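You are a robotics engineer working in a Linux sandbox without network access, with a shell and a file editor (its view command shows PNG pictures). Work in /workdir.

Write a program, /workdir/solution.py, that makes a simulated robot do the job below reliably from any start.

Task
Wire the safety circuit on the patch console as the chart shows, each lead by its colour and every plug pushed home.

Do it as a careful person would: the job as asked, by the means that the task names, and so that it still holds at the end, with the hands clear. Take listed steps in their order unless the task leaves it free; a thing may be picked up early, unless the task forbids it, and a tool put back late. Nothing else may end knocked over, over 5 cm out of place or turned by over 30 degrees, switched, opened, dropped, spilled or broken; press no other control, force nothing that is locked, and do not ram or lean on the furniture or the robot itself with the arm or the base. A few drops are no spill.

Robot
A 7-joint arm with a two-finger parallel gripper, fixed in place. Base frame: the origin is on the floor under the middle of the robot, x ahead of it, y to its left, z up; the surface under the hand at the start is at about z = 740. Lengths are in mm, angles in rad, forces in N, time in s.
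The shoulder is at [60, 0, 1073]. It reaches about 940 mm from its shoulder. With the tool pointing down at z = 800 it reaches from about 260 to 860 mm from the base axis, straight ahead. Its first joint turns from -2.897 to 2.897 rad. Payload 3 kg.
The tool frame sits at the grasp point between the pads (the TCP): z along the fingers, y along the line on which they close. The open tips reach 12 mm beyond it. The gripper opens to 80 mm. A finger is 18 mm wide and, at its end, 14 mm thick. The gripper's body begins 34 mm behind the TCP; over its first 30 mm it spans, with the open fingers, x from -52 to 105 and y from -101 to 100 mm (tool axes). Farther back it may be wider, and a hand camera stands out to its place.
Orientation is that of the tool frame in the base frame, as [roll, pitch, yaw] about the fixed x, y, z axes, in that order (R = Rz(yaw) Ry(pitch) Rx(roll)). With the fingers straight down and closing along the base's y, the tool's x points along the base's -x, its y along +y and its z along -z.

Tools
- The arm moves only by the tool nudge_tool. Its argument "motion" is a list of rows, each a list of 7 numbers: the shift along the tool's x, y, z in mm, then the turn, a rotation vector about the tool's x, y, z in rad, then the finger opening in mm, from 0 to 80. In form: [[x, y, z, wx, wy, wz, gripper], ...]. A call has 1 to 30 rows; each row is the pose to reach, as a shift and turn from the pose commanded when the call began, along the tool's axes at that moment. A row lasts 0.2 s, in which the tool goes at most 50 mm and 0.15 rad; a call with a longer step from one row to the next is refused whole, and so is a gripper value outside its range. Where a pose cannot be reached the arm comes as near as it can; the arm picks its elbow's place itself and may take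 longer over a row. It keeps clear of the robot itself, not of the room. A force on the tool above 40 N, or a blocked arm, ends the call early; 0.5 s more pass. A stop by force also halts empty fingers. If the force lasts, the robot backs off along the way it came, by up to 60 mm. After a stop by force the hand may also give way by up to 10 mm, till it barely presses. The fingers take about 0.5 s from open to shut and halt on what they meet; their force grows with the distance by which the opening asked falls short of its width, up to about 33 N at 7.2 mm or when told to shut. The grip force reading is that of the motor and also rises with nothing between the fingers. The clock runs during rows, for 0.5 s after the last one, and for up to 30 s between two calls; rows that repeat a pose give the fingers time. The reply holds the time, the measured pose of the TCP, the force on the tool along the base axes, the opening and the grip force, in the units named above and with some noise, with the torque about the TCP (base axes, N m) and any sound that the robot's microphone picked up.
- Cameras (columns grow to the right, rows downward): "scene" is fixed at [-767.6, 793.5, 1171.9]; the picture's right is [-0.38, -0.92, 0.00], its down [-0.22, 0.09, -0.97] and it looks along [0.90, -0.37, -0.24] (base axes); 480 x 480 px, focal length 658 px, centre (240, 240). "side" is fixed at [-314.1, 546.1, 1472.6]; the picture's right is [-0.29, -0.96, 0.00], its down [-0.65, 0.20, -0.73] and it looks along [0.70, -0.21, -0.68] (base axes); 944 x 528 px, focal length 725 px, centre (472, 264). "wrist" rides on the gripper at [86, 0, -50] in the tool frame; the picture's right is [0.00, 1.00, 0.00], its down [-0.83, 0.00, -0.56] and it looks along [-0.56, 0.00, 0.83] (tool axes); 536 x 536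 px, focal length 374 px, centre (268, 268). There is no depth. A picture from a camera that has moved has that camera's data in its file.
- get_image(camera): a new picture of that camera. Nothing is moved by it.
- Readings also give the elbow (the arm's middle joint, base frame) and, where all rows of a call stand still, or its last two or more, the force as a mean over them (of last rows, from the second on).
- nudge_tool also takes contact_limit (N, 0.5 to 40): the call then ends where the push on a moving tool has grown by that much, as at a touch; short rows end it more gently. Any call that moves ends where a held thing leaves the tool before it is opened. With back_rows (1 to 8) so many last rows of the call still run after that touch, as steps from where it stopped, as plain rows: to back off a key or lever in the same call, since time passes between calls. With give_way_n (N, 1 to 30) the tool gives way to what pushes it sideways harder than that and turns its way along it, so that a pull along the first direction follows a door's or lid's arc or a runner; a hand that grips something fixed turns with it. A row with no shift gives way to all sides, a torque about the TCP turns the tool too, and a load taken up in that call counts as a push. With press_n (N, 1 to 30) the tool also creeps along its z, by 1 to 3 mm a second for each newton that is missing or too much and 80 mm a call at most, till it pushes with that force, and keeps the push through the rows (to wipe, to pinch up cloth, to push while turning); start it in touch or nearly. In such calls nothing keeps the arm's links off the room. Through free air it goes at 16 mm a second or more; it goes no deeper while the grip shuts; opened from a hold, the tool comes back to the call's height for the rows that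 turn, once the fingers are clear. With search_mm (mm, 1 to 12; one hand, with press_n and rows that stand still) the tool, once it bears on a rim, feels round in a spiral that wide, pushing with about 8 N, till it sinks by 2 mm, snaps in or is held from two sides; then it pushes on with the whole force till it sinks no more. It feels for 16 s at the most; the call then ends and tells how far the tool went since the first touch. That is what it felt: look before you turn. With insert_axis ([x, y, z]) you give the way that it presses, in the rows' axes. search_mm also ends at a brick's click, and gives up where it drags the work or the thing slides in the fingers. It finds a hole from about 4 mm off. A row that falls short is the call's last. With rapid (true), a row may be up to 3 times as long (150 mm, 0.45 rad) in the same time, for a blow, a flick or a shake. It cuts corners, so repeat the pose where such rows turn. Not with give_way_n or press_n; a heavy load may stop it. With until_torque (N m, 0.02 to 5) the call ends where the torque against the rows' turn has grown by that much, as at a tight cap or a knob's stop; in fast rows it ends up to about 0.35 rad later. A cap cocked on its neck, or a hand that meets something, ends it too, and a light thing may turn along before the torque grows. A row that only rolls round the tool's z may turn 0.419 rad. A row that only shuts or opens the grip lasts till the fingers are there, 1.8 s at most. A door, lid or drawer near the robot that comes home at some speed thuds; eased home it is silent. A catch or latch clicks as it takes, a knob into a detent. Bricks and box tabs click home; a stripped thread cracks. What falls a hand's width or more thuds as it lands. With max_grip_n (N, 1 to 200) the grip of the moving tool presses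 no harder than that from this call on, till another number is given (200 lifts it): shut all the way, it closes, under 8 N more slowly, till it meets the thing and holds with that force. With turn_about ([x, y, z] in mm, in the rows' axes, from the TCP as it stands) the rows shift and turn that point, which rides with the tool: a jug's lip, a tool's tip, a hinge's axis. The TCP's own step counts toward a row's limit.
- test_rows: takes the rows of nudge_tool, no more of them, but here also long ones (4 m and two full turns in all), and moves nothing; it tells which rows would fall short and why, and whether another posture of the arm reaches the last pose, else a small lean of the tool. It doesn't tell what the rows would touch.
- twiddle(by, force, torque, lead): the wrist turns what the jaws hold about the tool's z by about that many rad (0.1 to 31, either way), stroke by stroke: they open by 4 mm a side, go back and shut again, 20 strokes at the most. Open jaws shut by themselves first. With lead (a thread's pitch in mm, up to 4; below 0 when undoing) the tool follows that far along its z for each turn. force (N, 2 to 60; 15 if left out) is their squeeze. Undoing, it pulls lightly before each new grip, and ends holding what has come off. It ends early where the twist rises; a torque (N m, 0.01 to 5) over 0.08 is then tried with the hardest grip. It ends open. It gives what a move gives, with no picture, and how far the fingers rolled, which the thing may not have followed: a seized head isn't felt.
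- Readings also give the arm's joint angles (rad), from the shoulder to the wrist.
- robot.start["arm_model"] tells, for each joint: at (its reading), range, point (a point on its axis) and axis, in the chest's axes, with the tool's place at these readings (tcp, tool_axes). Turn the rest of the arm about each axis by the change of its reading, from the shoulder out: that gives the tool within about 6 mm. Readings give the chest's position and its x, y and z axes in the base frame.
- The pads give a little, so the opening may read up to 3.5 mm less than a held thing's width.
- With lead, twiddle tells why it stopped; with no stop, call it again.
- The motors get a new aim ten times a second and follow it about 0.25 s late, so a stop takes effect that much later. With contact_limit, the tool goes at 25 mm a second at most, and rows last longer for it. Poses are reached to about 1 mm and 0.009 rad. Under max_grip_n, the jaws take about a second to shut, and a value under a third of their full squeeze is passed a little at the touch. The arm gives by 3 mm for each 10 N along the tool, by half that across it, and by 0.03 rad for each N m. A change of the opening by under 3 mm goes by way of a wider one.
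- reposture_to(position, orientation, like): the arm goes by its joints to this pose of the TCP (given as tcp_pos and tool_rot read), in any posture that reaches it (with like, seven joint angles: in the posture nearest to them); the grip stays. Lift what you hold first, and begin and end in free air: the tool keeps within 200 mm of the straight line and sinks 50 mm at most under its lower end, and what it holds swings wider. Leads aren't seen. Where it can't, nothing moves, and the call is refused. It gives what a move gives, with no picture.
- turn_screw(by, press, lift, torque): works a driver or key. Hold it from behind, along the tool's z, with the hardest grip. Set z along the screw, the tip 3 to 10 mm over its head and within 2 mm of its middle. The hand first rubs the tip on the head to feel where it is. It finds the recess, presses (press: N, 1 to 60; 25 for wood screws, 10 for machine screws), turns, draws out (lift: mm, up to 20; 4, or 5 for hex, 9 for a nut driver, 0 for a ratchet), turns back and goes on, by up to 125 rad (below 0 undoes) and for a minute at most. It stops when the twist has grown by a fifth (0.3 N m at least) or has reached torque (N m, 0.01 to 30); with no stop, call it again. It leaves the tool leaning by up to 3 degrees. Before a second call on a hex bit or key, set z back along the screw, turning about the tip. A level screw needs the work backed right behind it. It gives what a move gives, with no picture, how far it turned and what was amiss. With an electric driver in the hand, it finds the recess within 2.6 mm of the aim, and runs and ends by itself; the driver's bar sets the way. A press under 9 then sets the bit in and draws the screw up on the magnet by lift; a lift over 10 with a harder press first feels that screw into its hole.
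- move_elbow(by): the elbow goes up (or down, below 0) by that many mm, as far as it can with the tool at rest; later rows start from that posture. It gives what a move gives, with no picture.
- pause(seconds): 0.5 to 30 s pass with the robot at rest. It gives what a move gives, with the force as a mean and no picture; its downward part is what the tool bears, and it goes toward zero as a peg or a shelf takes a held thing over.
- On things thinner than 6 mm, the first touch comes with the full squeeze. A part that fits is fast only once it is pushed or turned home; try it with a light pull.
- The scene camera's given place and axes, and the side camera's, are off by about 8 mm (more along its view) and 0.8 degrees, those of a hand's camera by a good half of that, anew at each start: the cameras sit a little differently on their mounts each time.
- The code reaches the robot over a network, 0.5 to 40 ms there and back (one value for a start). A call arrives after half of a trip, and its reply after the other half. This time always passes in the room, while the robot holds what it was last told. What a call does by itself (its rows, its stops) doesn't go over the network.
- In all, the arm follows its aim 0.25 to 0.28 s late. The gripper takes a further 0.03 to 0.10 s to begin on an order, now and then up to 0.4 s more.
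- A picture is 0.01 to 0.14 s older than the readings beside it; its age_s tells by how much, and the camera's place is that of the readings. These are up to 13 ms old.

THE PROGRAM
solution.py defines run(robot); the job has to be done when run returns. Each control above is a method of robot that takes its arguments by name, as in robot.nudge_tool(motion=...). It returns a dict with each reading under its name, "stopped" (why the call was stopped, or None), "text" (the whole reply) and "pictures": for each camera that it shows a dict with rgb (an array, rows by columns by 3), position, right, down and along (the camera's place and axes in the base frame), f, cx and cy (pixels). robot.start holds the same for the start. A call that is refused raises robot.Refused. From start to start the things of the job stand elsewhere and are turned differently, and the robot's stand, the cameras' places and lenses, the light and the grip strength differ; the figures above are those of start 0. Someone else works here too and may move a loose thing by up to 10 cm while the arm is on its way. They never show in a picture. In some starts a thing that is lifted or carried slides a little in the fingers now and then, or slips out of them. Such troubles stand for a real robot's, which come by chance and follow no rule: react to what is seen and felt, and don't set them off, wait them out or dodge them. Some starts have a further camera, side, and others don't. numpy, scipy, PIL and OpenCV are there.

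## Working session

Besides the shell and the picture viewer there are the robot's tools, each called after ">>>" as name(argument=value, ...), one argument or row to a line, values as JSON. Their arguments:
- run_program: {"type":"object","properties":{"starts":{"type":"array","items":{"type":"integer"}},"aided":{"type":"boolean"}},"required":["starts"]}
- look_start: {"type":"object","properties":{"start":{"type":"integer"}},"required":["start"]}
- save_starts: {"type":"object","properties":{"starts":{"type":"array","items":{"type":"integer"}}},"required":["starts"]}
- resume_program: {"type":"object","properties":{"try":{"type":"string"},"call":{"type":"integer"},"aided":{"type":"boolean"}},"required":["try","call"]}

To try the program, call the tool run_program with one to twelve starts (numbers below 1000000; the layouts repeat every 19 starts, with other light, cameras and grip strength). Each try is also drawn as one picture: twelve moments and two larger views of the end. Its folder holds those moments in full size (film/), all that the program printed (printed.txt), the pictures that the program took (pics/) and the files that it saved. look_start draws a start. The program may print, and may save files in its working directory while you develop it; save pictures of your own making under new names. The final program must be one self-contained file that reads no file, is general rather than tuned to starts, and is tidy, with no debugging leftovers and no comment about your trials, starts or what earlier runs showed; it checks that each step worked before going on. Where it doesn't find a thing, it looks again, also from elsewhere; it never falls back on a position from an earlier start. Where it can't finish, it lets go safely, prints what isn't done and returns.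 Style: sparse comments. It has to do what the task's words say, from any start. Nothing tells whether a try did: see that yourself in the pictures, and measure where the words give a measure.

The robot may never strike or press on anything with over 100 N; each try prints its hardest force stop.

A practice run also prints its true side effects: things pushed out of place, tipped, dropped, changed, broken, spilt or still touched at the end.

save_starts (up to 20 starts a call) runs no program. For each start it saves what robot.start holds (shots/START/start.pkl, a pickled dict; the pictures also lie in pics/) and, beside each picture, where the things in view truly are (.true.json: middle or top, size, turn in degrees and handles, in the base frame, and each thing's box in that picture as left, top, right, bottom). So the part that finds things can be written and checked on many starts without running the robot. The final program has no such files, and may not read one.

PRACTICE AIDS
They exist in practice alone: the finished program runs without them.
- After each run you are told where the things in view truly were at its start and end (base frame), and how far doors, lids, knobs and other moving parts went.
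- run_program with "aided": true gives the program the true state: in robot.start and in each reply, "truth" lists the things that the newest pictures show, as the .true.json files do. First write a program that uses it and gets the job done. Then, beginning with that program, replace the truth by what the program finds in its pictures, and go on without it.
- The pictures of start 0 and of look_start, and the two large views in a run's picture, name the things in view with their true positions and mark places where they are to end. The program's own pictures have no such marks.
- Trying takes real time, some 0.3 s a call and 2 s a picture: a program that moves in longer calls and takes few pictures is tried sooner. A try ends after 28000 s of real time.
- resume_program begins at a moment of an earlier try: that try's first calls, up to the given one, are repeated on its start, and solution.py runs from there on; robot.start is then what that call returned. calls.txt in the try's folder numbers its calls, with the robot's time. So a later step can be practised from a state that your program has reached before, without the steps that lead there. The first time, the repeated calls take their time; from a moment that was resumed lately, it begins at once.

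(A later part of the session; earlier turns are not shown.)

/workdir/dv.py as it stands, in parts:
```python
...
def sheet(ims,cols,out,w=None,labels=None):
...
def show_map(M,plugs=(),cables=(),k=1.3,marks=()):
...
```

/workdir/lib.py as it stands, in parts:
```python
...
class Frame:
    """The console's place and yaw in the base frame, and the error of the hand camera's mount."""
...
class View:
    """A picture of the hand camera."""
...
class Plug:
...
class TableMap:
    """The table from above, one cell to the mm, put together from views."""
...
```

```bash
cd /workdir && cat src/50_plan.py src/60_job.py dbg.py
```

```text
# A plug is held with the fingers leaning forward, so that the hand passes over the console.
TILT, GRIP_BACK, GRIP_Z = rad(25), 9.0, 16.0
LOOK_TILT, CARRY_TILT = rad(5), rad(14)
PULL_Z, LOW_Z, CARRY_Z, CLEAR_Z = 42.0, 62.0, 78.0, 130.0
HAND_BODY = np.concatenate([
    lattice((-21, 0, 21), np.linspace(-102, 102, 18), (-34,)),
    lattice((-21, 21), np.linspace(-102, 102, 5), (-60, -85, -110)),
    lattice((-53, -38), (-24, -8, 8, 24), (-43, -60, -80)),
    lattice((70, 92), (-15, 0, 15), (-47,)),
    lattice((106,), (-15, 0, 15), (-62, -80)),
])


def hand_points(opening):
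    half = opening / 2
    sides = np.array([[0, half, 12], [0, half + 14, 12], [0, half + 18, -8], [0, half + 34, -28]])
    fingers = np.concatenate([sides * (1, y, 1) + x * AHEAD for y in (-1, 1) for x in (-9, 0, 9)])
    return np.concatenate([HAND_BODY, fingers])


def clearance(place, yaw, tilt, opening, plugged):
    """How far the hand stays from the console and from the plugs that are in it."""
    x, y, z = (place + hand_points(opening) @ hand(yaw, tilt).T).T
    gap = np.max([-x, x - CONSOLE_DEPTH, abs(y) - CONSOLE_HALF, z - CONSOLE_TOP], 0).min()
    for socket in SOCKETS[list(plugged)]:
        gap = min(gap, np.max([-50 - x, abs(y - socket[1]) - BODY_SIDE, z - SOCKET_Z - BODY_SIDE], 0).min())
    return gap


def tip_height(tilt):
    """The tool point's height when the fingertips touch the table."""
    return 12 * np.cos(tilt) + 9 * np.sin(abs(tilt))


@dataclass
class Grip:
    place: np.ndarray
    yaw: float
    tilt: float
    opening: float
    cost: float = 0.0

    def clearance(self, plugged):
        return clearance(self.place, self.yaw, self.tilt, self.opening, plugged)

    def reachable(self, arm):
        poses = (self.place[2], self.tilt), (LOW_Z, self.tilt), (CLEAR_Z, LOOK_TILT)
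        return all(arm.posture(at_height(self.place, z), self.yaw, tilt) is not None for z, tilt in poses)


def clutter(table, image, grip, inner):
    """The area in mm2 that the image marks where the fingers come down and close."""
    across = np.arange(inner, grip.opening / 2 + 16, 2.0)
    points = lattice(np.arange(-11, 14, 2), np.concatenate([-across, across]))
    return 4 * table.read(image, grip.place + points @ turn(grip.yaw * UP).T).sum()


def without(table, points, radius):
    """What lies on the table apart from the thing that runs along the points."""
    mask = np.ones(table.taken.shape, np.uint8)
    cells = np.round(points[:, :2] - table.LOW).astype(np.int32)[:, ::-1]
    cv2.polylines(mask, [np.ascontiguousarray(cells)], False, 0, int(2 * radius))
    return table.taken * mask


def plug_grip(plug, skew=0.0, spare=5.0):
    opening = 2 * (BODY_SIDE / np.cos(skew) + 11 * np.tan(abs(skew)) + spare)
    return Grip(at_height(plug.point(-GRIP_BACK), GRIP_Z), plug.yaw + skew, TILT, opening)


def plan_grip(arm, table, plug, plugged):
    """The best way to take the plug ready for its socket, or None."""
    own = table.scores[plug.colour] - without(table, np.array([plug.point(-40), plug.point(25)]), 10)
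    others = np.clip(table.taken - np.clip(own, 0, 1), 0, 1)
    others = np.minimum(others, cv2.morphologyEx(others, cv2.MORPH_OPEN, disc(1)))
    grips = []
    for skew, spare in itertools.product(rad([0, -8, 8, -16, 16, -24, 24]), (6.0, 3.5)):
        grip = plug_grip(plug, skew, spare)
        if grip.clearance(plugged) > 5:
            grip.cost = clutter(table, others, grip, 1) + 60 * abs(skew) + 2 * (6 - spare)
            grips.append(grip)
    return next((g for g in sorted(grips, key=lambda g: g.cost) if g.reachable(arm)), None)


def cable_grips(table, cable, plugged):
    """Ways to pinch the cable, as (index, grip), those near its plug and in the clear first."""
    grips = []
    for i in range(4, len(cable) - 3, 2):
        near = cable[max(0, i - 8):i + 9]
        others = cv2.morphologyEx(without(table, near, 5), cv2.MORPH_OPEN, disc(1))
        along = azimuth(cable[i - 2] - cable[i + 2])
        for back, skew, tilt in itertools.product((0, np.pi), rad(np.arange(-60, 61, 15)), (rad(8), TILT)):
            opening = 2 * (3 / np.cos(skew) + 8 * np.tan(abs(skew)) + 6)
            grip = Grip(at_height(cable[i], tip_height(tilt)), wrap(along + back + skew), tilt, opening)
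            if abs(grip.yaw) < rad(125) and grip.clearance(plugged) > 5:
                grip.cost = 4 * i + 40 * skew ** 2 + 20 * tilt + 5 * back + 1.5 * clutter(table, others, grip, 1)
                grips.append((i, grip))
        if grips and min(g.cost for _, g in grips) < 4 * i - 60:
            break
    return sorted(grips, key=lambda option: option[1].cost)


def dragged(chain, goals):
    """The chain's shape after its first point has been drawn straight to each of the goals."""
    links = norm(np.diff(chain, axis=0), axis=1)
    points = np.repeat(chain[:, None], len(goals), 1)
    for t in np.linspace(0, 1, 21)[1:]:
        points[0] = chain[0] + t * (goals - chain[0])
        for k, length in enumerate(links):
            link = points[k + 1] - points[k]
            points[k + 1] = points[k] + link * length / (norm(link, axis=1, keepdims=True) + 1e-9)
    return points


def plan_pull(arm, table, plug, plugged):
    """Where to pinch the plug's cable and where to lay it down, so that the plug can be taken."""
    cable = table.cable(plug)
    for i, grip in cable_grips(table, cable, plugged)[:40]:
        if not grip.reachable(arm):
            continue
        chain = np.array([*cable[i:2:-4], at_height(plug.point(8), 0)])
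        goals = lattice(np.arange(-250, -60, 20), np.arange(-200, 201, 20) + grip.place[1])
        goals = goals[abs(goals[:, 1]) < TABLE_HALF - 80]
        ends = dragged(chain, goals)
        rest = without(table, np.array([plug.point(30), *cable[:i + 10]]), 10)
        options = []
        for goal, last, end in zip(goals, ends[-2], ends[-1]):
            yaw = azimuth(end - last)
            laid = plug_grip(Plug(plug.colour, end - 8 * heading(yaw), yaw), spare=12)
            cost = 3 * max(0, 30 - laid.clearance(plugged)) + 0.15 * clutter(table, rest, laid, 0)
            cost += 0.08 * norm(goal - chain[0]) + 25 * max(0, abs(yaw) - 0.5) + max(0, -220 - end[0])
            options.append((cost, goal, laid))
        for _, goal, laid in sorted(options, key=lambda option: option[0])[:60]:
            line = azimuth(laid.place - goal)
            forward = heading(grip.yaw) @ (cable[i - 2] - cable[i + 2]) > 0
            yaw = grip.yaw + np.clip(wrap(line + (0 if forward else np.pi) - grip.yaw), -1, 1)
            down = Grip(at_height(goal, grip.place[2] + 8), yaw, rad(8), 24)
            path = [Grip(grip.place + t * (down.place - grip.place) + (PULL_Z - GRIP_Z) * UP,
                         grip.yaw + t * (yaw - grip.yaw), grip.tilt + t * (down.tilt - grip.tilt), 5)
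                    for t in np.linspace(0, 1, 9)]
            if min(g.clearance(plugged) for g in [*path, down]) > 4 and down.reachable(arm) and laid.reachable(arm):
                return grip, down
    return None


class Trouble(Exception):
    """A step that didn't work out."""


class Job:
    def __init__(self, robot):
        self.frame = Frame()
        self.arm = Arm(robot, self.frame)
        self.chart = None
        self.plugged = set()
        self.table = None

    def look_from(self, place, yaw, tilt):
        self.arm.go(place, yaw, tilt, opening=80, rest=1)
        return self.arm.look()

    def find_console(self):
        view = View(self.arm.robot.start["pictures"]["wrist"], self.frame)
        sweep = azimuth(self.arm.place) + rad(np.array([0, 35, -35, 70, -70, 105, -105]))
        for yaw in sweep:
            for _ in range(3):
                count, span, middle, facing = socket_row(view)
                if count >= 8 and span == len(RINGS) - 1:
                    self.frame.set([*middle[:2], TABLE_Z, facing, *np.zeros(6)])
                    return
                if count < 5:
                    break
                view = self.look_from(middle - 190 * heading(facing) + 340 * UP, facing, rad(8))
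            view = self.look_from(400 * heading(yaw) + 390 * UP, yaw, rad(8))
        raise Trouble("the console wasn't found")

    def study_console(self):
        """Read the chart, and measure the console and the camera's mount from several sides."""
        views = []
        for x, y, z in ((-110, 0, 440), (-70, -70, 420), (-70, 70, 420), (-30, 0, 400), (-150, 0, 470)):
            views.append(self.look_from((x, y, z), 0, rad(22)))
            self.chart = read_chart(views[-1])
            if self.chart:
                break
        else:
            raise Trouble("the chart couldn't be read")
        for shift in (0, 25):
            for x, y, z, yaw, tilt in ((-110, 110, 170, -25, 10), (-75, 0, 120, 0, 18), (-110, -110, 170, 25, 10)):
                views.append(self.look_from((x - shift, y, z + shift), rad(yaw), rad(tilt)))
            above = self.look_down()
            if calibrate(self.frame, views + above):
                self.table = TableMap(above)
                return
        raise Trouble("the sockets couldn't be measured")

    def look_down(self):
        sides = (-220, 0, 220) if self.arm.place[1] < 0 else (220, 0, -220)
        views = []
        for y in sides:
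            views.append(self.look_from((-112, y, 290), 0, rad(-20)))
            if y == 0:
                self.arm.untwist()
        return views

    def rise(self):
        self.arm.go(at_height(self.arm.place, max(self.arm.place[2], LOW_Z + 10)))
        self.arm.go(at_height(self.arm.place, CLEAR_Z + 20), tilt=LOOK_TILT)

    def settle(self, place, yaw, tilt, within):
        for _ in range(4):
            self.arm.go(place, yaw, tilt, rest=1)
            if norm((self.arm.place - place) * (0.6, 1, 1)) < within:
                return True
        return norm(self.arm.place - place) < 2 * within

    def hover(self, grip):
        if not self.arm.go(at_height(grip.place, CLEAR_Z), grip.yaw, LOOK_TILT, opening=80, rest=1):
            raise Trouble("out of reach")

    def close_on(self, grip):
        arm = self.arm
        if not (arm.go(at_height(grip.place, LOW_Z), grip.yaw, grip.tilt, opening=grip.opening)
                and self.settle(grip.place + 15 * UP, grip.yaw, grip.tilt, 1.2)):
            raise Trouble("the way down is blocked")
        arm.go(grip.place, step=3, rest=1, contact_limit=6)
        arm.grip(0)

    def pull(self, grip, down):
        arm = self.arm
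        self.hover(grip)
        self.close_on(grip)
        arm.look() #DBG
        if arm.width > 1.2:
            arm.go(at_height(arm.place, PULL_Z), step=15)
            arm.go(at_height(down.place, PULL_Z), down.yaw, down.tilt, step=20)
            arm.look() #DBG
            arm.go(down.place, step=12)
        arm.grip(down.opening)
        self.rise()

    def take(self, plug, grip):
        arm = self.arm
        self.hover(grip)
        seen = refine_plug(arm.look(), plug, self.table.tint)
        NOTE("refined", plug.__dict__, seen.__dict__, f"{seen.place - plug.place} {np.degrees(seen.yaw - plug.yaw):.1f} {seen.score:.2f}") #DBG
        if seen.score < 0.4 or norm(seen.place - plug.place) > 8:
            raise Trouble("the plug has moved")
        grip = Grip(at_height(seen.point(-GRIP_BACK), grip.place[2]), grip.yaw, grip.tilt, grip.opening)
        self.close_on(grip)
        if not 10 < arm.width < 12.6:
            raise Trouble("the plug isn't square in the fingers")
        return arm.place[2] - BODY_SIDE

    def carry(self, place):
        arm = self.arm
        arm.go(at_height(arm.place, CARRY_Z), step=20)
        yaw0, p0 = arm.yaw, arm.place
        turned = arm.unwrap(place, 0)
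        if any(clearance(p0 + t * (place - p0), yaw0 + t * (turned - yaw0), CARRY_TILT, 12, self.plugged) < 4
               for t in np.linspace(0, 1, 12)):
            arm.go((min(p0[0], -130), p0[1], CARRY_Z), step=25)
            arm.go((-130, place[1], CARRY_Z), 0, CARRY_TILT, step=25)
        if not arm.go(place, 0, CARRY_TILT, step=25):
            raise Trouble("the way to the socket is blocked")

    def insert(self, index, drop):
        arm = self.arm
        home = SOCKETS[index] + (-BODY_HALF - GRIP_BACK, 0, drop)
        self.carry(at_height(home - 75 * AHEAD, CARRY_Z))
        arm.go(home + (-45, 0, 12), 0, TILT, step=20, rest=1)
        arm.look() #DBG
        self.settle(home - (PIN + 6) * AHEAD, 0, TILT, 0.7)
        arm.look() #DBG
        if arm.width < 9:
            raise Trouble("the plug has slipped out")
        arm.heard = ""
        arm.go(arm.place + 13 * AHEAD, step=2, rest=1, contact_limit=8)
        if arm.place[0] < home[0] - PIN + 3.5:
            NOTE("search") #DBG
            arm.go(rest=3, press_n=12, search_mm=5, insert_axis=(AHEAD @ arm.axes).tolist())
        arm.go(arm.place + (home[0] + 8 - arm.place[0]) * AHEAD, step=2, rest=1, contact_limit=20)
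        NOTE("pushed", f"{arm.place - home} {arm.heard}") #DBG
        if "snap" not in arm.heard:
            arm.go(arm.place - 30 * AHEAD, step=10)
            raise Trouble("the plug didn't snap home")
        arm.grip(24)
        self.plugged.add(index)
        arm.go(arm.place + (-22, 0, 25), step=15)
        self.rise()

    def let_go(self):
        """Lay down whatever is held, away from the console, and lift the hand."""
        arm = self.arm
        if arm.opening == 0 and arm.width > 1.2 and arm.place[2] > 25:
            arm.go((min(arm.place[0], -130), arm.place[1], arm.place[2]), step=20)
            arm.go(at_height(arm.place, 38), step=20)
            arm.go(at_height(arm.place, GRIP_Z + 3), step=4, contact_limit=6)
        arm.grip(max(arm.opening, arm.width + 10))
        self.rise()

    def socket_for(self, plug, loose):
        free = [i for i, colour in enumerate(self.chart) if colour == plug.colour and i not in self.plugged]
        mates = [other for other in loose if other.colour == plug.colour and other is not plug]
        if len(free) == 2 and mates:
            pins = heading(plug.yaw) + heading(mates[0].yaw)
            return free[0] if np.cross(pins, plug.place - mates[0].place)[2] > 0 else free[1]
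        return min(free, key=lambda i: abs(SOCKETS[i][1] - plug.place[1]))

    def step(self):
        table, arm = self.table, self.arm
        wanted = [colour for i, colour in enumerate(self.chart) if i not in self.plugged]
        loose = [plug for colour in COLOURS for plug in table.plugs(colour)[:wanted.count(colour)]]
        grips = [plan_grip(arm, table, plug, self.plugged) for plug in loose]
        LOG("loose", [(p.colour, p.place[:2].round().tolist(), round(np.degrees(p.yaw)), round(p.score, 2), g and round(g.cost)) for p, g in zip(loose, grips)]) #DBG
        stuck = [p for p, g in zip(loose, grips) if g is None]
        ready = [(p, g) for p, g in zip(loose, grips) if g is not None]
        near = [p for p in stuck if p.place[0] > -120]
        for plug in sorted(near or ([] if ready else stuck), key=lambda p: p.place[0]):
            pull = plan_pull(arm, table, plug, self.plugged)
            if pull:
                NOTE("pull", table.rgb, [p.__dict__ for p in loose], [pull[0].place, pull[1].place], plug.colour, str(pull)) #DBG
                return self.pull(*pull)
        if not ready:
            NOTE("none", table.rgb, [p.__dict__ for p in loose], []) #DBG
            raise Trouble("no plug can be taken")
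        plug, grip = min(ready, key=lambda r: r[1].cost - 0.5 * r[0].place[0])
        index = self.socket_for(plug, loose)
        NOTE("take", table.rgb, [p.__dict__ for p in loose], [grip.place, SOCKETS[index]], plug.colour, str(grip)) #DBG
        self.insert(index, self.take(plug, grip))

    def wire(self):
        self.find_console()
        self.study_console()
        troubles = 0
        for _ in range(30):
            try:
                self.step()
            except Trouble as trouble:
                print(trouble) #DBG
                NOTE("trouble", str(trouble)) #DBG
                troubles += 1
                self.let_go()
            self.table = TableMap(self.look_down())
            if len(self.plugged) == len(SOCKETS) or troubles > 3:
                break
        NOTE("end", self.table.rgb, [], []) #DBG
        print(sorted(self.plugged), _) #DBG


def run(robot):
    job = Job(robot)
    try:
        job.wire()
    finally:
        SAVE(job.frame) #DBG
import pickle, time, os
np.set_printoptions(precision=2,suppress=True,linewidth=220)
_log=None
EV=[]
def LOG(*a):
    global _log
    if _log is None: _log=open('log.txt','w')
    print(*a,file=_log,flush=True)
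def DBG(a,what,miss):
    extra=[l for l in a.reply['text'].split('\n') if l.split(':')[0] not in ('clock','tcp_pos','tool_rot','wrist_force','mean force','ft_torque','gripper_width','grip_force','joint angles','elbow','chest position','chest axes',"joints allow a turn about the tool's z of",'stops so far')]
    LOG(f"  . {what} t={a.reply['clock']} {a.place.round(1)} y={np.degrees(a.yaw):.0f} t={np.degrees(a.tilt):.1f} e={(a.place-a.frame.local(a.aim)).round(1)} {np.degrees(norm(miss)):.1f} F={a.force.round(1)} w={a.width} q={a.joints} {extra if extra else ''}")
_n=[0]
def PIC(a,picture):
    p=dict(picture); p['rgb']=cv2.imencode('.png',np.ascontiguousarray(p['rgb']))[1]
    EV.append(('pic',p,a.base_place,a.base_axes,a.width)); LOG('  pic',len(EV)-1)
def NOTE(kind,*a):
    EV.append((kind,*a)); LOG('NOTE',len(EV)-1,kind,*[x for x in a if isinstance(x,str)])
def SAVE(frame):
    pickle.dump((EV,frame.state),open('ev.pkl','wb'))
```

```bash
cd /workdir && cat dv.py; ls runs/008_start7 runs/008_start13; grep -v '^  \. go' runs/008_start7/log.txt | cut -c1-330 | grep -v '^  pic' | head -80
```

```text
import numpy as np, pickle, json, cv2
def load(s): return pickle.load(open(f'shots/{s}/start.pkl','rb'))
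def ray(p,u,v): 
    d=np.array(p['along'])+np.array(p['right'])*(u-p['cx'])/p['f']+np.array(p['down'])*(v-p['cy'])/p['f']; return d/np.linalg.norm(d)
def onz(p,u,v,z):
    d=ray(p,u,v); o=np.array(p['position']); return o+d*(z-o[2])/d[2]
def crop(src,box,k,out):
    im=cv2.imread(src) if isinstance(src,str) else src[:,:,::-1]
    x0,y0,x1,y1=box
    cv2.imwrite(out,cv2.resize(im[y0:y1,x0:x1],None,fx=k,fy=k,interpolation=cv2.INTER_CUBIC))
def sheet(ims,cols,out,w=None,labels=None):
    ims=[np.ascontiguousarray(i) for i in ims]
    if w: ims=[cv2.resize(i,(w,int(i.shape[0]*w/i.shape[1])),interpolation=cv2.INTER_AREA if w<i.shape[1] else cv2.INTER_CUBIC) for i in ims]
    H=max(i.shape[0] for i in ims); W=max(i.shape[1] for i in ims); rows=(len(ims)+cols-1)//cols
    S=np.zeros((H*rows,W*cols,3),np.uint8)
    for k,i in enumerate(ims):
        i=i.copy(); cv2.putText(i,str(labels[k] if labels else k),(4,16),0,0.5,(255,0,255),1)
        S[(k//cols)*H:(k//cols)*H+i.shape[0],(k%cols)*W:(k%cols)*W+i.shape[1]]=i
    cv2.imwrite(out,S[:,:,::-1])
import glob
def survey(s):
    import lib
    d=glob.glob(f'runs/00[67]_start{s}')[0]
    LOG,st,m=pickle.load(open(d+'/log.pkl','rb'))
    F=lib.Frame(np.concatenate([st,m]))
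    return F,[lib.View(p,F) for p,r in LOG[-8:]]
def show_map(M,plugs=(),cables=(),k=1.3,marks=()):
    import lib
    im=np.ascontiguousarray(np.clip(M.rgb*k,0,255).astype(np.uint8)[::-1,::-1])
    H,W=im.shape[:2]
    P=lambda p:(int(round(W-1-(p[1]-M.LOW[1]))),int(round(H-1-(p[0]-M.LOW[0]))))
    for c in cables:
        for p in c[::2]: cv2.circle(im,P(p),1,(255,255,255),-1)
    for p in plugs:
        R=lib.turn(p.yaw*lib.UP); q=p.place+np.array([[15,6,0],[33,0,0],[15,-6,0],[-15,-6,0],[-15,6,0]])@R.T
        cv2.polylines(im,[np.array([P(x) for x in q])],True,(255,0,255),1)
        cv2.putText(im,f'{p.score:.2f}',P(p.place+[10,10,0]),0,0.4,(0,255,255),1)
    for a,b in marks: cv2.arrowedLine(im,P(a),P(b),(255,128,0),1,tipLength=0.1)
    return im
def truth(s):
    out={}
    for f in glob.glob(f'shots/{s}/pics/*.true.json'):
        for t in json.load(open(f))['things']:
            if t['name'].endswith('plug'): out[tuple(t['centre'])]=t['name'].split()[0]
    return [(c,np.array(p)) for p,c in out.items()]
class Fake:
    def __init__(s,n): s.start=load(n)
runs/008_start13:
calls.txt
ev.pkl
film
film.png
log.txt
pics
printed.txt
solution.py

runs/008_start7:
calls.txt
ev.pkl
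film
film.png
log.txt
pics
printed.txt
solution.py
loose [('red', [-107.0, -28.0], 54, 0.98, 0), ('red', [-72.0, -52.0], 52, 0.98, 17), ('yellow', [-208.0, 167.0], -91, 1.0, 133), ('yellow', [-254.0, 167.0], -90, 0.99, 104), ('green', [-274.0, -37.0], 89, 1.0, 0), ('green', [-232.0, -42.0], 84, 1.0, 0), ('black', [-54.0, 81.0], -82, 0.96, None), ('black', [-13.0, 88.0], -83, 0.6
NOTE 7 pull black (Grip(place=array([-62.35, 138.89,  13.14]), yaw=np.float64(-0.37779841431568606), tilt=np.float64(0.13962634015954636), opening=np.float64(51.71281292110203), cost=np.float64(78.65743525247694)), Grip(place=array([-130.  ,  118.89,   21.14]), yaw=np.float64(-0.27618463922427194), tilt=np.float64(0.139626340159
loose [('red', [-107.0, -28.0], 54, 0.98, 0), ('red', [-72.0, -52.0], 52, 0.98, 17), ('yellow', [-207.0, 166.0], -90, 1.0, 143), ('yellow', [-253.0, 166.0], -87, 0.99, 103), ('green', [-273.0, -37.0], 89, 1.0, 0), ('green', [-232.0, -43.0], 85, 1.0, 0), ('black', [-72.0, 87.0], -29, 1.0, 0), ('black', [-10.0, 87.0], -77, 0.66, N
NOTE 13 pull black (Grip(place=array([-42.55, 170.41,  14.68]), yaw=np.float64(-0.2518593934295428), tilt=np.float64(0.4363323129985824), opening=np.float64(36.48528137423857), cost=np.float64(97.40065726269505)), Grip(place=array([-150.  ,  130.41,   22.68]), yaw=np.float64(0.08240077624900222), tilt=np.float64(0.13962634015954
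loose [('red', [-107.0, -28.0], 54, 0.98, 0), ('red', [-72.0, -53.0], 52, 0.98, 17), ('yellow', [-207.0, 167.0], -90, 1.0, 169), ('yellow', [-253.0, 167.0], -87, 0.99, 104), ('green', [-232.0, -43.0], 85, 1.0, 0), ('green', [-274.0, -37.0], 89, 1.0, 0), ('black', [-60.0, 118.0], -5, 0.97, 58), ('black', [-71.0, 87.0], -32, 0.92,
NOTE 19 take red Grip(place=array([-78.05, -60.16,  16.  ]), yaw=np.float64(0.6258373393938705), tilt=np.float64(0.4363323129985824), opening=np.float64(30.791991717033), cost=np.float64(16.755160819145562))
NOTE 21 refined [-1.05  1.13  0.  ] 0.4 0.79
NOTE 24 pushed [-4.08 -0.12 -1.7 ] heard: snap
loose [('red', [-105.0, -26.0], 49, 0.98, 0), ('yellow', [-207.0, 166.0], -90, 1.0, 166), ('yellow', [-254.0, 166.0], -88, 0.99, 106), ('green', [-273.0, -38.0], 89, 1.0, 0), ('green', [-230.0, -44.0], 95, 1.0, 0), ('black', [-60.0, 117.0], -4, 0.95, 63), ('black', [-71.0, 86.0], -32, 0.93, 64), ('blue', [-170.0, 60.0], -61, 1.0
NOTE 28 take red Grip(place=array([-111.27,  -32.49,   16.  ]), yaw=np.float64(0.8490716888207661), tilt=np.float64(0.4363323129985824), opening=np.float64(24.0), cost=np.float64(0.0))
NOTE 30 refined [-1.34 -0.27  0.  ] 0.3 0.83
NOTE 33 pushed [-1.11 -0.14 -0.2 ] heard: snap
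loose [('yellow', [-207.0, 166.0], -90, 1.0, 168), ('yellow', [-254.0, 166.0], -88, 1.0, 106), ('green', [-275.0, -36.0], 83, 1.0, 0), ('green', [-239.0, 29.0], 100, 0.97, 25), ('black', [-61.0, 117.0], -5, 0.95, 67), ('black', [-71.0, 86.0], -29, 0.89, 61), ('blue', [-172.0, 63.0], -59, 0.96, 29), ('blue', [-146.0, 78.0], -69, 
NOTE 37 take black Grip(place=array([-78.66,  90.53,  16.  ]), yaw=np.float64(-0.5104572610120517), tilt=np.float64(0.4363323129985824), opening=np.float64(19.0), cost=np.float64(60.9075012386013))
NOTE 39 refined [-2.38  0.11  0.  ] -4.3 0.59
NOTE 40 trouble the plug isn't square in the fingers
loose [('yellow', [-208.0, 166.0], -90, 1.0, 144), ('yellow', [-253.0, 166.0], -88, 0.99, 105), ('green', [-274.0, -35.0], 82, 1.0, 0), ('green', [-239.0, 32.0], 104, 0.97, 17), ('black', [-53.0, 118.0], -3, 0.95, 12), ('black', [-73.0, 76.0], -41, 0.88, 24), ('blue', [-172.0, 62.0], -61, 0.99, 13), ('blue', [-144.0, 75.0], -67,
NOTE 44 take black Grip(place=array([-62.  , 118.41,  16.  ]), yaw=np.float64(0.08211257434332822), tilt=np.float64(0.4363323129985824), opening=np.float64(27.20982923367603), cost=np.float64(12.168479210045813))
NOTE 46 refined [-3.67 -0.82  0.  ] -0.2 0.42
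NOTE 47 trouble the way to the socket is blocked
loose [('yellow', [-207.0, 166.0], -90, 1.0, 142), ('yellow', [-254.0, 167.0], -90, 0.99, 109), ('green', [-275.0, -35.0], 80, 1.0, 0), ('green', [-255.0, 31.0], 126, 0.96, 25), ('black', [-81.0, 52.0], -9, 0.99, 54), ('black', [-67.0, 74.0], -29, 0.87, 162), ('blue', [-145.0, 78.0], -67, 0.86, 96), ('blue', [-174.0, 66.0], -61,
NOTE 51 take black Grip(place=array([-89.51,  53.52,  16.  ]), yaw=np.float64(-0.15164863947261686), tilt=np.float64(0.4363323129985824), opening=np.float64(19.0), cost=np.float64(53.770471490927925))
NOTE 53 refined [-2.85 -0.76  0.  ] 0.1 0.78
NOTE 56 search
NOTE 57 pushed [-7.3  -0.43  2.1 ] 
NOTE 58 trouble the plug didn't snap home
loose [('yellow', [-208.0, 166.0], -90, 1.0, 141), ('yellow', [-254.0, 166.0], -89, 0.99, 106), ('green', [-276.0, -36.0], 84, 1.0, 0), ('green', [-232.0, -7.0], 107, 0.9, 148), ('black', [-113.0, -175.0], -16, 0.98, 0), ('black', [-40.0, 95.0], -1, 0.96, None), ('blue', [-170.0, 60.0], -61, 0.93, 73), ('blue', [-144.0, 76.0], -
NOTE 62 pull black (Grip(place=array([-113.57,  100.71,   13.14]), yaw=np.float64(-0.06624343436481794), tilt=np.float64(0.13962634015954636), opening=np.float64(18.0), cost=np.float64(50.792526803190924)), Grip(place=array([-170.  ,  160.71,   21.14]), yaw=np.float64(-0.6461628101988603), tilt=np.float64(0.13962634015954636), o
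loose [('yellow', [-254.0, 166.0], -90, 0.99, 110), ('yellow', [-208.0, 167.0], -94, 0.92, 142), ('green', [-276.0, -35.0], 84, 1.0, 0), ('green', [-239.0, 1.0], 111, 0.86, 86), ('black', [-116.0, -180.0], -28, 0.99, 0), ('black', [-102.0, 137.0], -21, 0.99, 0), ('blue', [-170.0, 60.0], -61, 1.0, 19), ('blue', [-145.0, 78.0], -6
NOTE 68 take black Grip(place=array([-109.91,  140.51,   16.  ]), yaw=np.float64(-0.3682557412112928), tilt=np.float64(0.4363323129985824), opening=np.float64(24.0), cost=np.float64(0.0))
NOTE 70 refined [-1.84  1.66  0.  ] -0.1 0.88
NOTE 73 pushed [ 0.29 -0.32  0.2 ] heard: snap
loose [('yellow', [-207.0, 167.0], -91, 1.0, 141), ('yellow', [-254.0, 166.0], -90, 0.98, 106), ('green', [-276.0, -34.0], 85, 1.0, 2), ('green', [-241.0, -2.0], 116, 0.95, 82), ('black', [-120.0, -179.0], -37, 0.99, 0), ('blue', [-171.0, 61.0], -60, 1.0, 22), ('blue', [-144.0, 76.0], -66, 1.0, 18)]
NOTE 77 take black Grip(place=array([-127.14, -173.45,   16.  ]), yaw=np.float64(-0.6468692429076839), tilt=np.float64(0.4363323129985824), opening=np.float64(24.0), cost=np.float64(0.0))
NOTE 79 refined [0.39 0.24 0.  ] 0.5 0.89
NOTE 82 pushed [-3.2  -0.57 -0.6 ] heard: snap
loose [('yellow', [-207.0, 168.0], -90, 1.0, 137), ('yellow', [-253.0, 166.0], -90, 0.99, 105), ('green', [-276.0, -37.0], 90, 1.0, 3), ('blue', [-170.0, 60.0], -60, 1.0, 18), ('blue', [-143.0, 75.0], -66, 1.0, 19)]
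NOTE 86 take blue Grip(place=array([-146.83,   83.28,   16.  ]), yaw=np.float64(-1.1570116201649014), tilt=np.float64(0.4363323129985824), opening=np.float64(19.0), cost=np.float64(18.988391281853843))
NOTE 88 refined [-1.19  1.05  0.  ] 0.3 0.90
NOTE 91 pushed [ 1.95  0.27 -0.7 ] heard: snap
loose [('yellow', [-202.0, 163.0], -108, 1.0, 0), ('yellow', [-252.0, 153.0], -116, 0.97, 115), ('green', [-277.0, -34.0], 91, 1.0, 0), ('blue', [-166.0, 46.0], -48, 1.0, 0)]
NOTE 95 take blue Grip(place=array([-171.75,   53.03,   16.  ]), yaw=np.float64(-0.8394474637056035), tilt=np.float64(0.4363323129985824), opening=np.float64(24.0), cost=np.float64(0.0))
NOTE 97 refined [-0.73 -0.11  0.  ] 0.1 0.91
NOTE 100 pushed [-0.35 -0.23  0.3 ] heard: snap
  . reposture t=340.7 [-112.3    1.1  289.9] y=0 t=-20.3 e=[-0.  1. -0.] 0.0 F=[ 0.4 -0.1  0. ] w=79.8 q=[ 0.76  0.51  0.04  1.41 -0.02  1.58  0.01] 
loose [('yellow', [-225.0, -14.0], -157, 0.98, 75), ('yellow', [-288.0, 113.0], -122, 0.59, 0), ('green', [-277.0, -34.0], 93, 1.0, 0)]
NOTE 104 take green Grip(place=array([-276.18,  -43.21,   16.  ]), yaw=np.float64(1.6223866776927238), tilt=np.float64(0.4363323129985824), opening=np.float64(24.0), cost=np.float64(0.0))
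NOTE 106 refined [ 0.43 -2.05  0.  ] -0.5 0.86
NOTE 109 pushed [ 0.62 -0.59 -0.7 ] heard: snap
  . reposture t=373.2 [-109.    -1.6  289.6] y=-0 t=-19.9 e=[ 2.2 -1.  -0.2] 0.0 F=[ 0.  -0.7  0.1] w=79.5 q=[ 0.75  0.52  0.03  1.4  -0.01  1.57  0.  ] 
loose [('yellow', [-225.0, -14.0], -157, 0.99, 120), ('yellow', [-288.0, 113.0], -119, 0.58, 0), ('green', [-13.0, 26.0], 0, 0.65, None)]
NOTE 113 pull green (Grip(place=array([-92.76,  11.58,  13.14]), yaw=np.float64(-0.13088173814799475), tilt=np.float64(0.13962634015954636), opening=np.float64(28.16580753730952), cost=np.float64(96.21239179481397)), Grip(place=array([-250.  ,   91.58,   21.14]), yaw=np.float64(-0.42752649461648673), tilt=np.float64(0.1396263401
loose [('yellow', [-224.0, -13.0], -157, 0.99, 123), ('yellow', [-286.0, 115.0], -121, 0.59, 0), ('green', [-220.0, -45.0], 135, 0.65, 232)]
NOTE 118 take yellow Grip(place=array([-281.51,  122.49,   16.  ]), yaw=np.float64(-2.111964097530736), tilt=np.float64(0.4363323129985824), opening=np.float64(24.0), cost=np.float64(0.0))
NOTE 120 refined [-7.73 -9.22  0.  ] -3.9 0.94
NOTE 121 trouble the plug has moved
```

View /workdir/runs/008_start7/film.png

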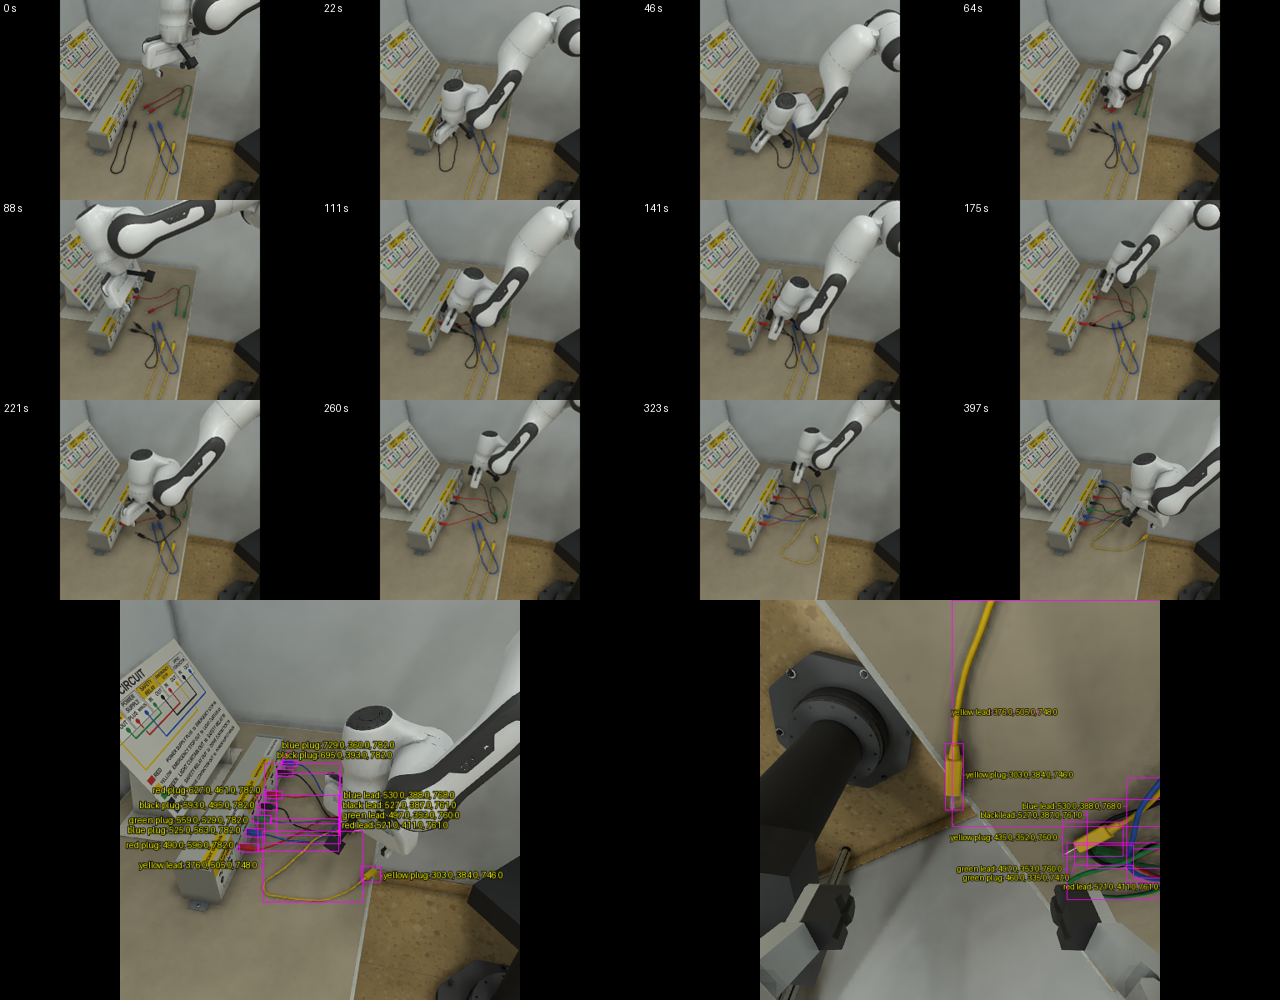

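```bash
cd /workdir && cat > ev.py <<'EOF'
import sys,pickle,numpy as np,cv2,glob
import lib,dv
def load(run):
    d=glob.glob(f'runs/{run}')[0]
    EV,st=pickle.load(open(d+'/ev.pkl','rb'))
    return EV,lib.Frame(st)
def view(EV,F,i):
    p=dict(EV[i][1]); p['rgb']=cv2.imdecode(p['rgb'],1); return lib.View(p,F)
class M: pass
def mp(e):
    m=M(); m.rgb=e[1]; m.LOW=lib.TableMap.LOW
    plugs=[lib.Plug(**d) for d in e[2]]
    return dv.show_map(m,plugs,marks=[e[3]] if len(e[3]) else [])
def maps(run,cols=3,w=640,sel=None):
    EV,F=load(run)
    idx=[i for i,e in enumerate(EV) if e[0] in('pull','take','none','end','move')]
    if sel: idx=[i for i in idx if sel[0]<=i<=sel[1]]
    dv.sheet([mp(EV[i])[30:,60:-60] for i in idx],cols,'view/maps.png',w=w,labels=[f'{i} {EV[i][0]} {EV[i][4] if len(EV[i])>4 else ""}' for i in idx])
def pics(run,idx,cols=4,w=400,box=None):
    EV,F=load(run)
    ims=[view(EV,F,i).rgb for i in idx]
    if box: ims=[i[box[1]:box[3],box[0]:box[2]] for i in ims]
    dv.sheet(ims,cols,'view/pics.png',w=w,labels=idx)
if __name__=='__main__':
    if sys.argv[1]=='m': maps(sys.argv[2],sel=[int(x) for x in sys.argv[3:5]] or None)
    else: pics(sys.argv[2],[int(x) for x in sys.argv[3:]])
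EOF
python ev.py m 008_start7; grep -n -A14 'NOTE 46 ' runs/008_start7/log.txt | cut -c1-260; grep -n -A18 'NOTE 53 ' runs/008_start7/log.txt | cut -c1-260
```

```text
144:NOTE 46 refined [-3.67 -0.82  0.  ] -0.2 0.42
145-  . go t=139.8 [-63.5 117.9  61.2] y=5 t=24.8 e=[ 2.2  0.3 -0.8] 0.3 F=[ 0.4 -0.4 -0.3] w=27.3 q=[ 1.08  0.72 -0.1   1.95  0.16  0.04 -0.01] 
146-  . go t=140.7 [-64.6 117.3  30.9] y=5 t=25.1 e=[ 1.1 -0.3 -0.1] 0.2 F=[ 0.6  1.1 -0.1] w=27.3 q=[ 1.06  0.79 -0.09  1.92  0.16 -0.01 -0.01] 
147-  . go t=142.4 [-66.7 118.3  15.8] y=5 t=25.0 e=[-1.   0.7 -0.2] 0.2 F=[ 0.7  0.8 -0.8] w=27.3 q=[ 1.06  0.83 -0.08  1.91  0.16 -0.03 -0.01] 
148-  . go t=143.7 [-66.7 118.3  15.7] y=5 t=25.0 e=[ 0.   0.  -0.1] 0.2 F=[-0.1  0.  -0.1] w=11.1 q=[ 1.06  0.83 -0.08  1.91  0.16 -0.03 -0.01] 
149-  . go t=145.0 [-69.4 119.6  72.5] y=5 t=24.1 e=[-2.8  1.3 -5.5] 0.9 F=[-5.7  0.4 -4.7] w=11.1 q=[ 1.08  0.68 -0.1   1.98  0.15  0.07 -0.  ] 
150-  . go t=147.5 [-77.8  62.6  72.7] y=4 t=18.9 e=[21.2 86.6 -5.3] 6.5 F=[ 5.6 14.9 -4.8] w=11.1 q=[ 0.93  0.64 -0.04  1.99  0.14  0.17 -0.09] ['stopped in row 6: the force on the tool passed its limit at 56 N (the readings are from after the stop); the comm
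151-NOTE 47 trouble the way to the socket is blocked
152-  . go t=148.6 [-127.5   60.4   73.6] y=4 t=18.9 e=[ 2.5 -2.2  0.9] 0.4 F=[ 9.1  7.3 -3.2] w=11.0 q=[ 0.97  0.55 -0.07  2.19  0.13  0.08 -0.07] 
153-  . go t=149.5 [-126.7   57.5   40.5] y=4 t=18.9 e=[ 0.8 -2.9  2.5] 0.4 F=[ 4.5  3.4 -0.1] w=11.0 q=[ 0.93  0.63 -0.03  2.15  0.14  0.03 -0.08] 
154-  . go t=150.5 [-124.9   58.3   40.9] y=4 t=19.3 e=[ 1.8  0.8 21.9] 0.5 F=[1.3 2.5 0.2] w=11.0 q=[ 0.93  0.64 -0.03  2.15  0.14  0.02 -0.08] ["stopped in row 2: the force on the tool changed by as much as was asked; the commanded pose now lies on the row's
155-  . go t=151.6 [-126.1   57.6   39.4] y=4 t=18.8 e=[-1.1 -0.7 -1.5] 0.6 F=[0.3 0.3 0.1] w=21.0 q=[ 0.93  0.64 -0.03  2.15  0.14  0.03 -0.08] 
156-  . go t=152.4 [-128.1   56.1   70.6] y=4 t=18.8 e=[-2.1 -1.5 -1.4] 0.2 F=[ 0.3 -0.6 -0.8] w=21.0 q=[ 0.94  0.55 -0.04  2.18  0.13  0.08 -0.08] 
157-  . go t=153.3 [-129.2   53.2  149.3] y=4 t=5.1 e=[-1.1 -2.9 -0.7] 0.2 F=[-0.2  0.5 -1.6] w=21.0 q=[ 0.98  0.4  -0.11  2.06  0.07  0.6  -0.03] 
158-  . go t=155.0 [-114.2  220.   290.9] y=-0 t=-20.1 e=[-2.2  0.   0.9] 0.2 F=[-0.3  1.   0.6] w=79.9 q=[ 1.1   0.64 -0.02  1.21  0.11  1.63  0.29] 
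168:NOTE 53 refined [-2.85 -0.76  0.  ] 0.1 0.78
169-  . go t=163.0 [-91.7  52.8  60.9] y=-8 t=25.0 e=[ 0.7  0.  -1.1] 0.3 F=[ 0.6 -1.6  0.4] w=19.2 q=[ 1.08  0.67 -0.21  2.09  0.03 -0.02  0.28] 
170-  . go t=163.9 [-90.7  52.7  31.1] y=-8 t=25.0 e=[ 1.7 -0.1  0.1] 0.3 F=[-0.6  0.1  0.9] w=19.2 q=[ 1.07  0.74 -0.19  2.05  0.04 -0.06  0.28] 
171-  . go t=165.8 [-92.5  53.2  15.6] y=-8 t=25.0 e=[-0.2  0.5 -0.4] 0.2 F=[ 0.1 -0.3  0. ] w=19.2 q=[ 1.07  0.78 -0.18  2.04  0.04 -0.09  0.29] 
172-  . go t=167.1 [-92.5  53.2  15.7] y=-8 t=25.0 e=[0.  0.  0.1] 0.2 F=[-0.1  0.1 -0. ] w=11.3 q=[ 1.07  0.78 -0.18  2.04  0.04 -0.09  0.29] 
173-  . go t=168.4 [-92.5  53.9  77.6] y=-9 t=24.9 e=[ 0.1  0.6 -0.4] 0.1 F=[-0.4 -0.4 -0.6] w=11.3 q=[ 1.1   0.62 -0.22  2.1   0.03  0.01  0.28] 
174-  . go t=170.7 [-100.2 -167.1   79.3] y=0 t=14.1 e=[-1.2  0.9  1.3] 0.1 F=[0.4 0.5 0.5] w=11.3 q=[ 0.42  0.63  0.1   1.96  0.02  0.33 -0.31] 
175-  . go t=171.8 [ -70.5 -167.5   64.7] y=-0 t=25.1 e=[-1.5  0.5  1. ] 0.2 F=[-0.   0.4 -0.3] w=11.3 q=[ 0.35  0.73  0.19  1.93  0.06  0.07 -0.37] 
176-  pic 54
177-  . go t=172.8 [ -48.6 -168.6   53.3] y=-0 t=25.1 e=[-0.6 -0.6  1.6] 0.3 F=[-0.6  0.3 -0.7] w=11.3 q=[ 0.38  0.8   0.17  1.83  0.05  0.1  -0.36] 
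178-  . go t=173.7 [ -48.1 -168.2   51.1] y=-0 t=25.1 e=[-0.1 -0.2 -0.6] 0.2 F=[-0.8  0.6 -0.4] w=11.3 q=[ 0.38  0.81  0.17  1.83  0.05  0.1  -0.36] 
179-  pic 55
180-  . go t=175.4 [ -41.4 -167.8   50.2] y=-0 t=25.0 e=[-6.4  0.4 -0.9] 0.1 F=[-1.8  0.1  0.9] w=11.3 q=[ 0.39  0.82  0.17  1.8   0.05  0.11 -0.35] ["stopped in row 6: the force on the tool changed by as much as was asked; the commanded pose now lies on the r
181-NOTE 56 search
182-  . go t=183.7 [ -32.  -168.4   53.9] y=-0 t=23.7 e=[ 9.4 -0.6  3.7] 1.4 F=[-7.5  0.9  0.2] w=11.3 q=[ 0.4   0.83  0.16  1.75  0.04  0.18 -0.34] ['the tool went since the first touch: [6.6, 6.5, 3.8]', 'stopped in row 4: it sank and bears again, or is held
183-  . go t=185.3 [ -31.3 -168.4   53.8] y=-0 t=24.0 e=[-15.3   0.   -0.1] 0.4 F=[-2.  -0.  -0.6] w=11.3 q=[ 0.41  0.83  0.15  1.75  0.04  0.17 -0.34] ["stopped in row 5: the force on the tool changed by as much as was asked; the commanded pose now lies on th
184-NOTE 57 pushed [-7.3  -0.43  2.1 ] 
185-  . go t=186.4 [ -61.1 -168.9   54.3] y=-0 t=23.8 e=[ 0.2 -0.4  0.5] 0.2 F=[-0.8 -0.7 -1. ] w=11.3 q=[ 0.37  0.77  0.17  1.87  0.04  0.11 -0.35] 
186-NOTE 58 trouble the plug didn't snap home
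```

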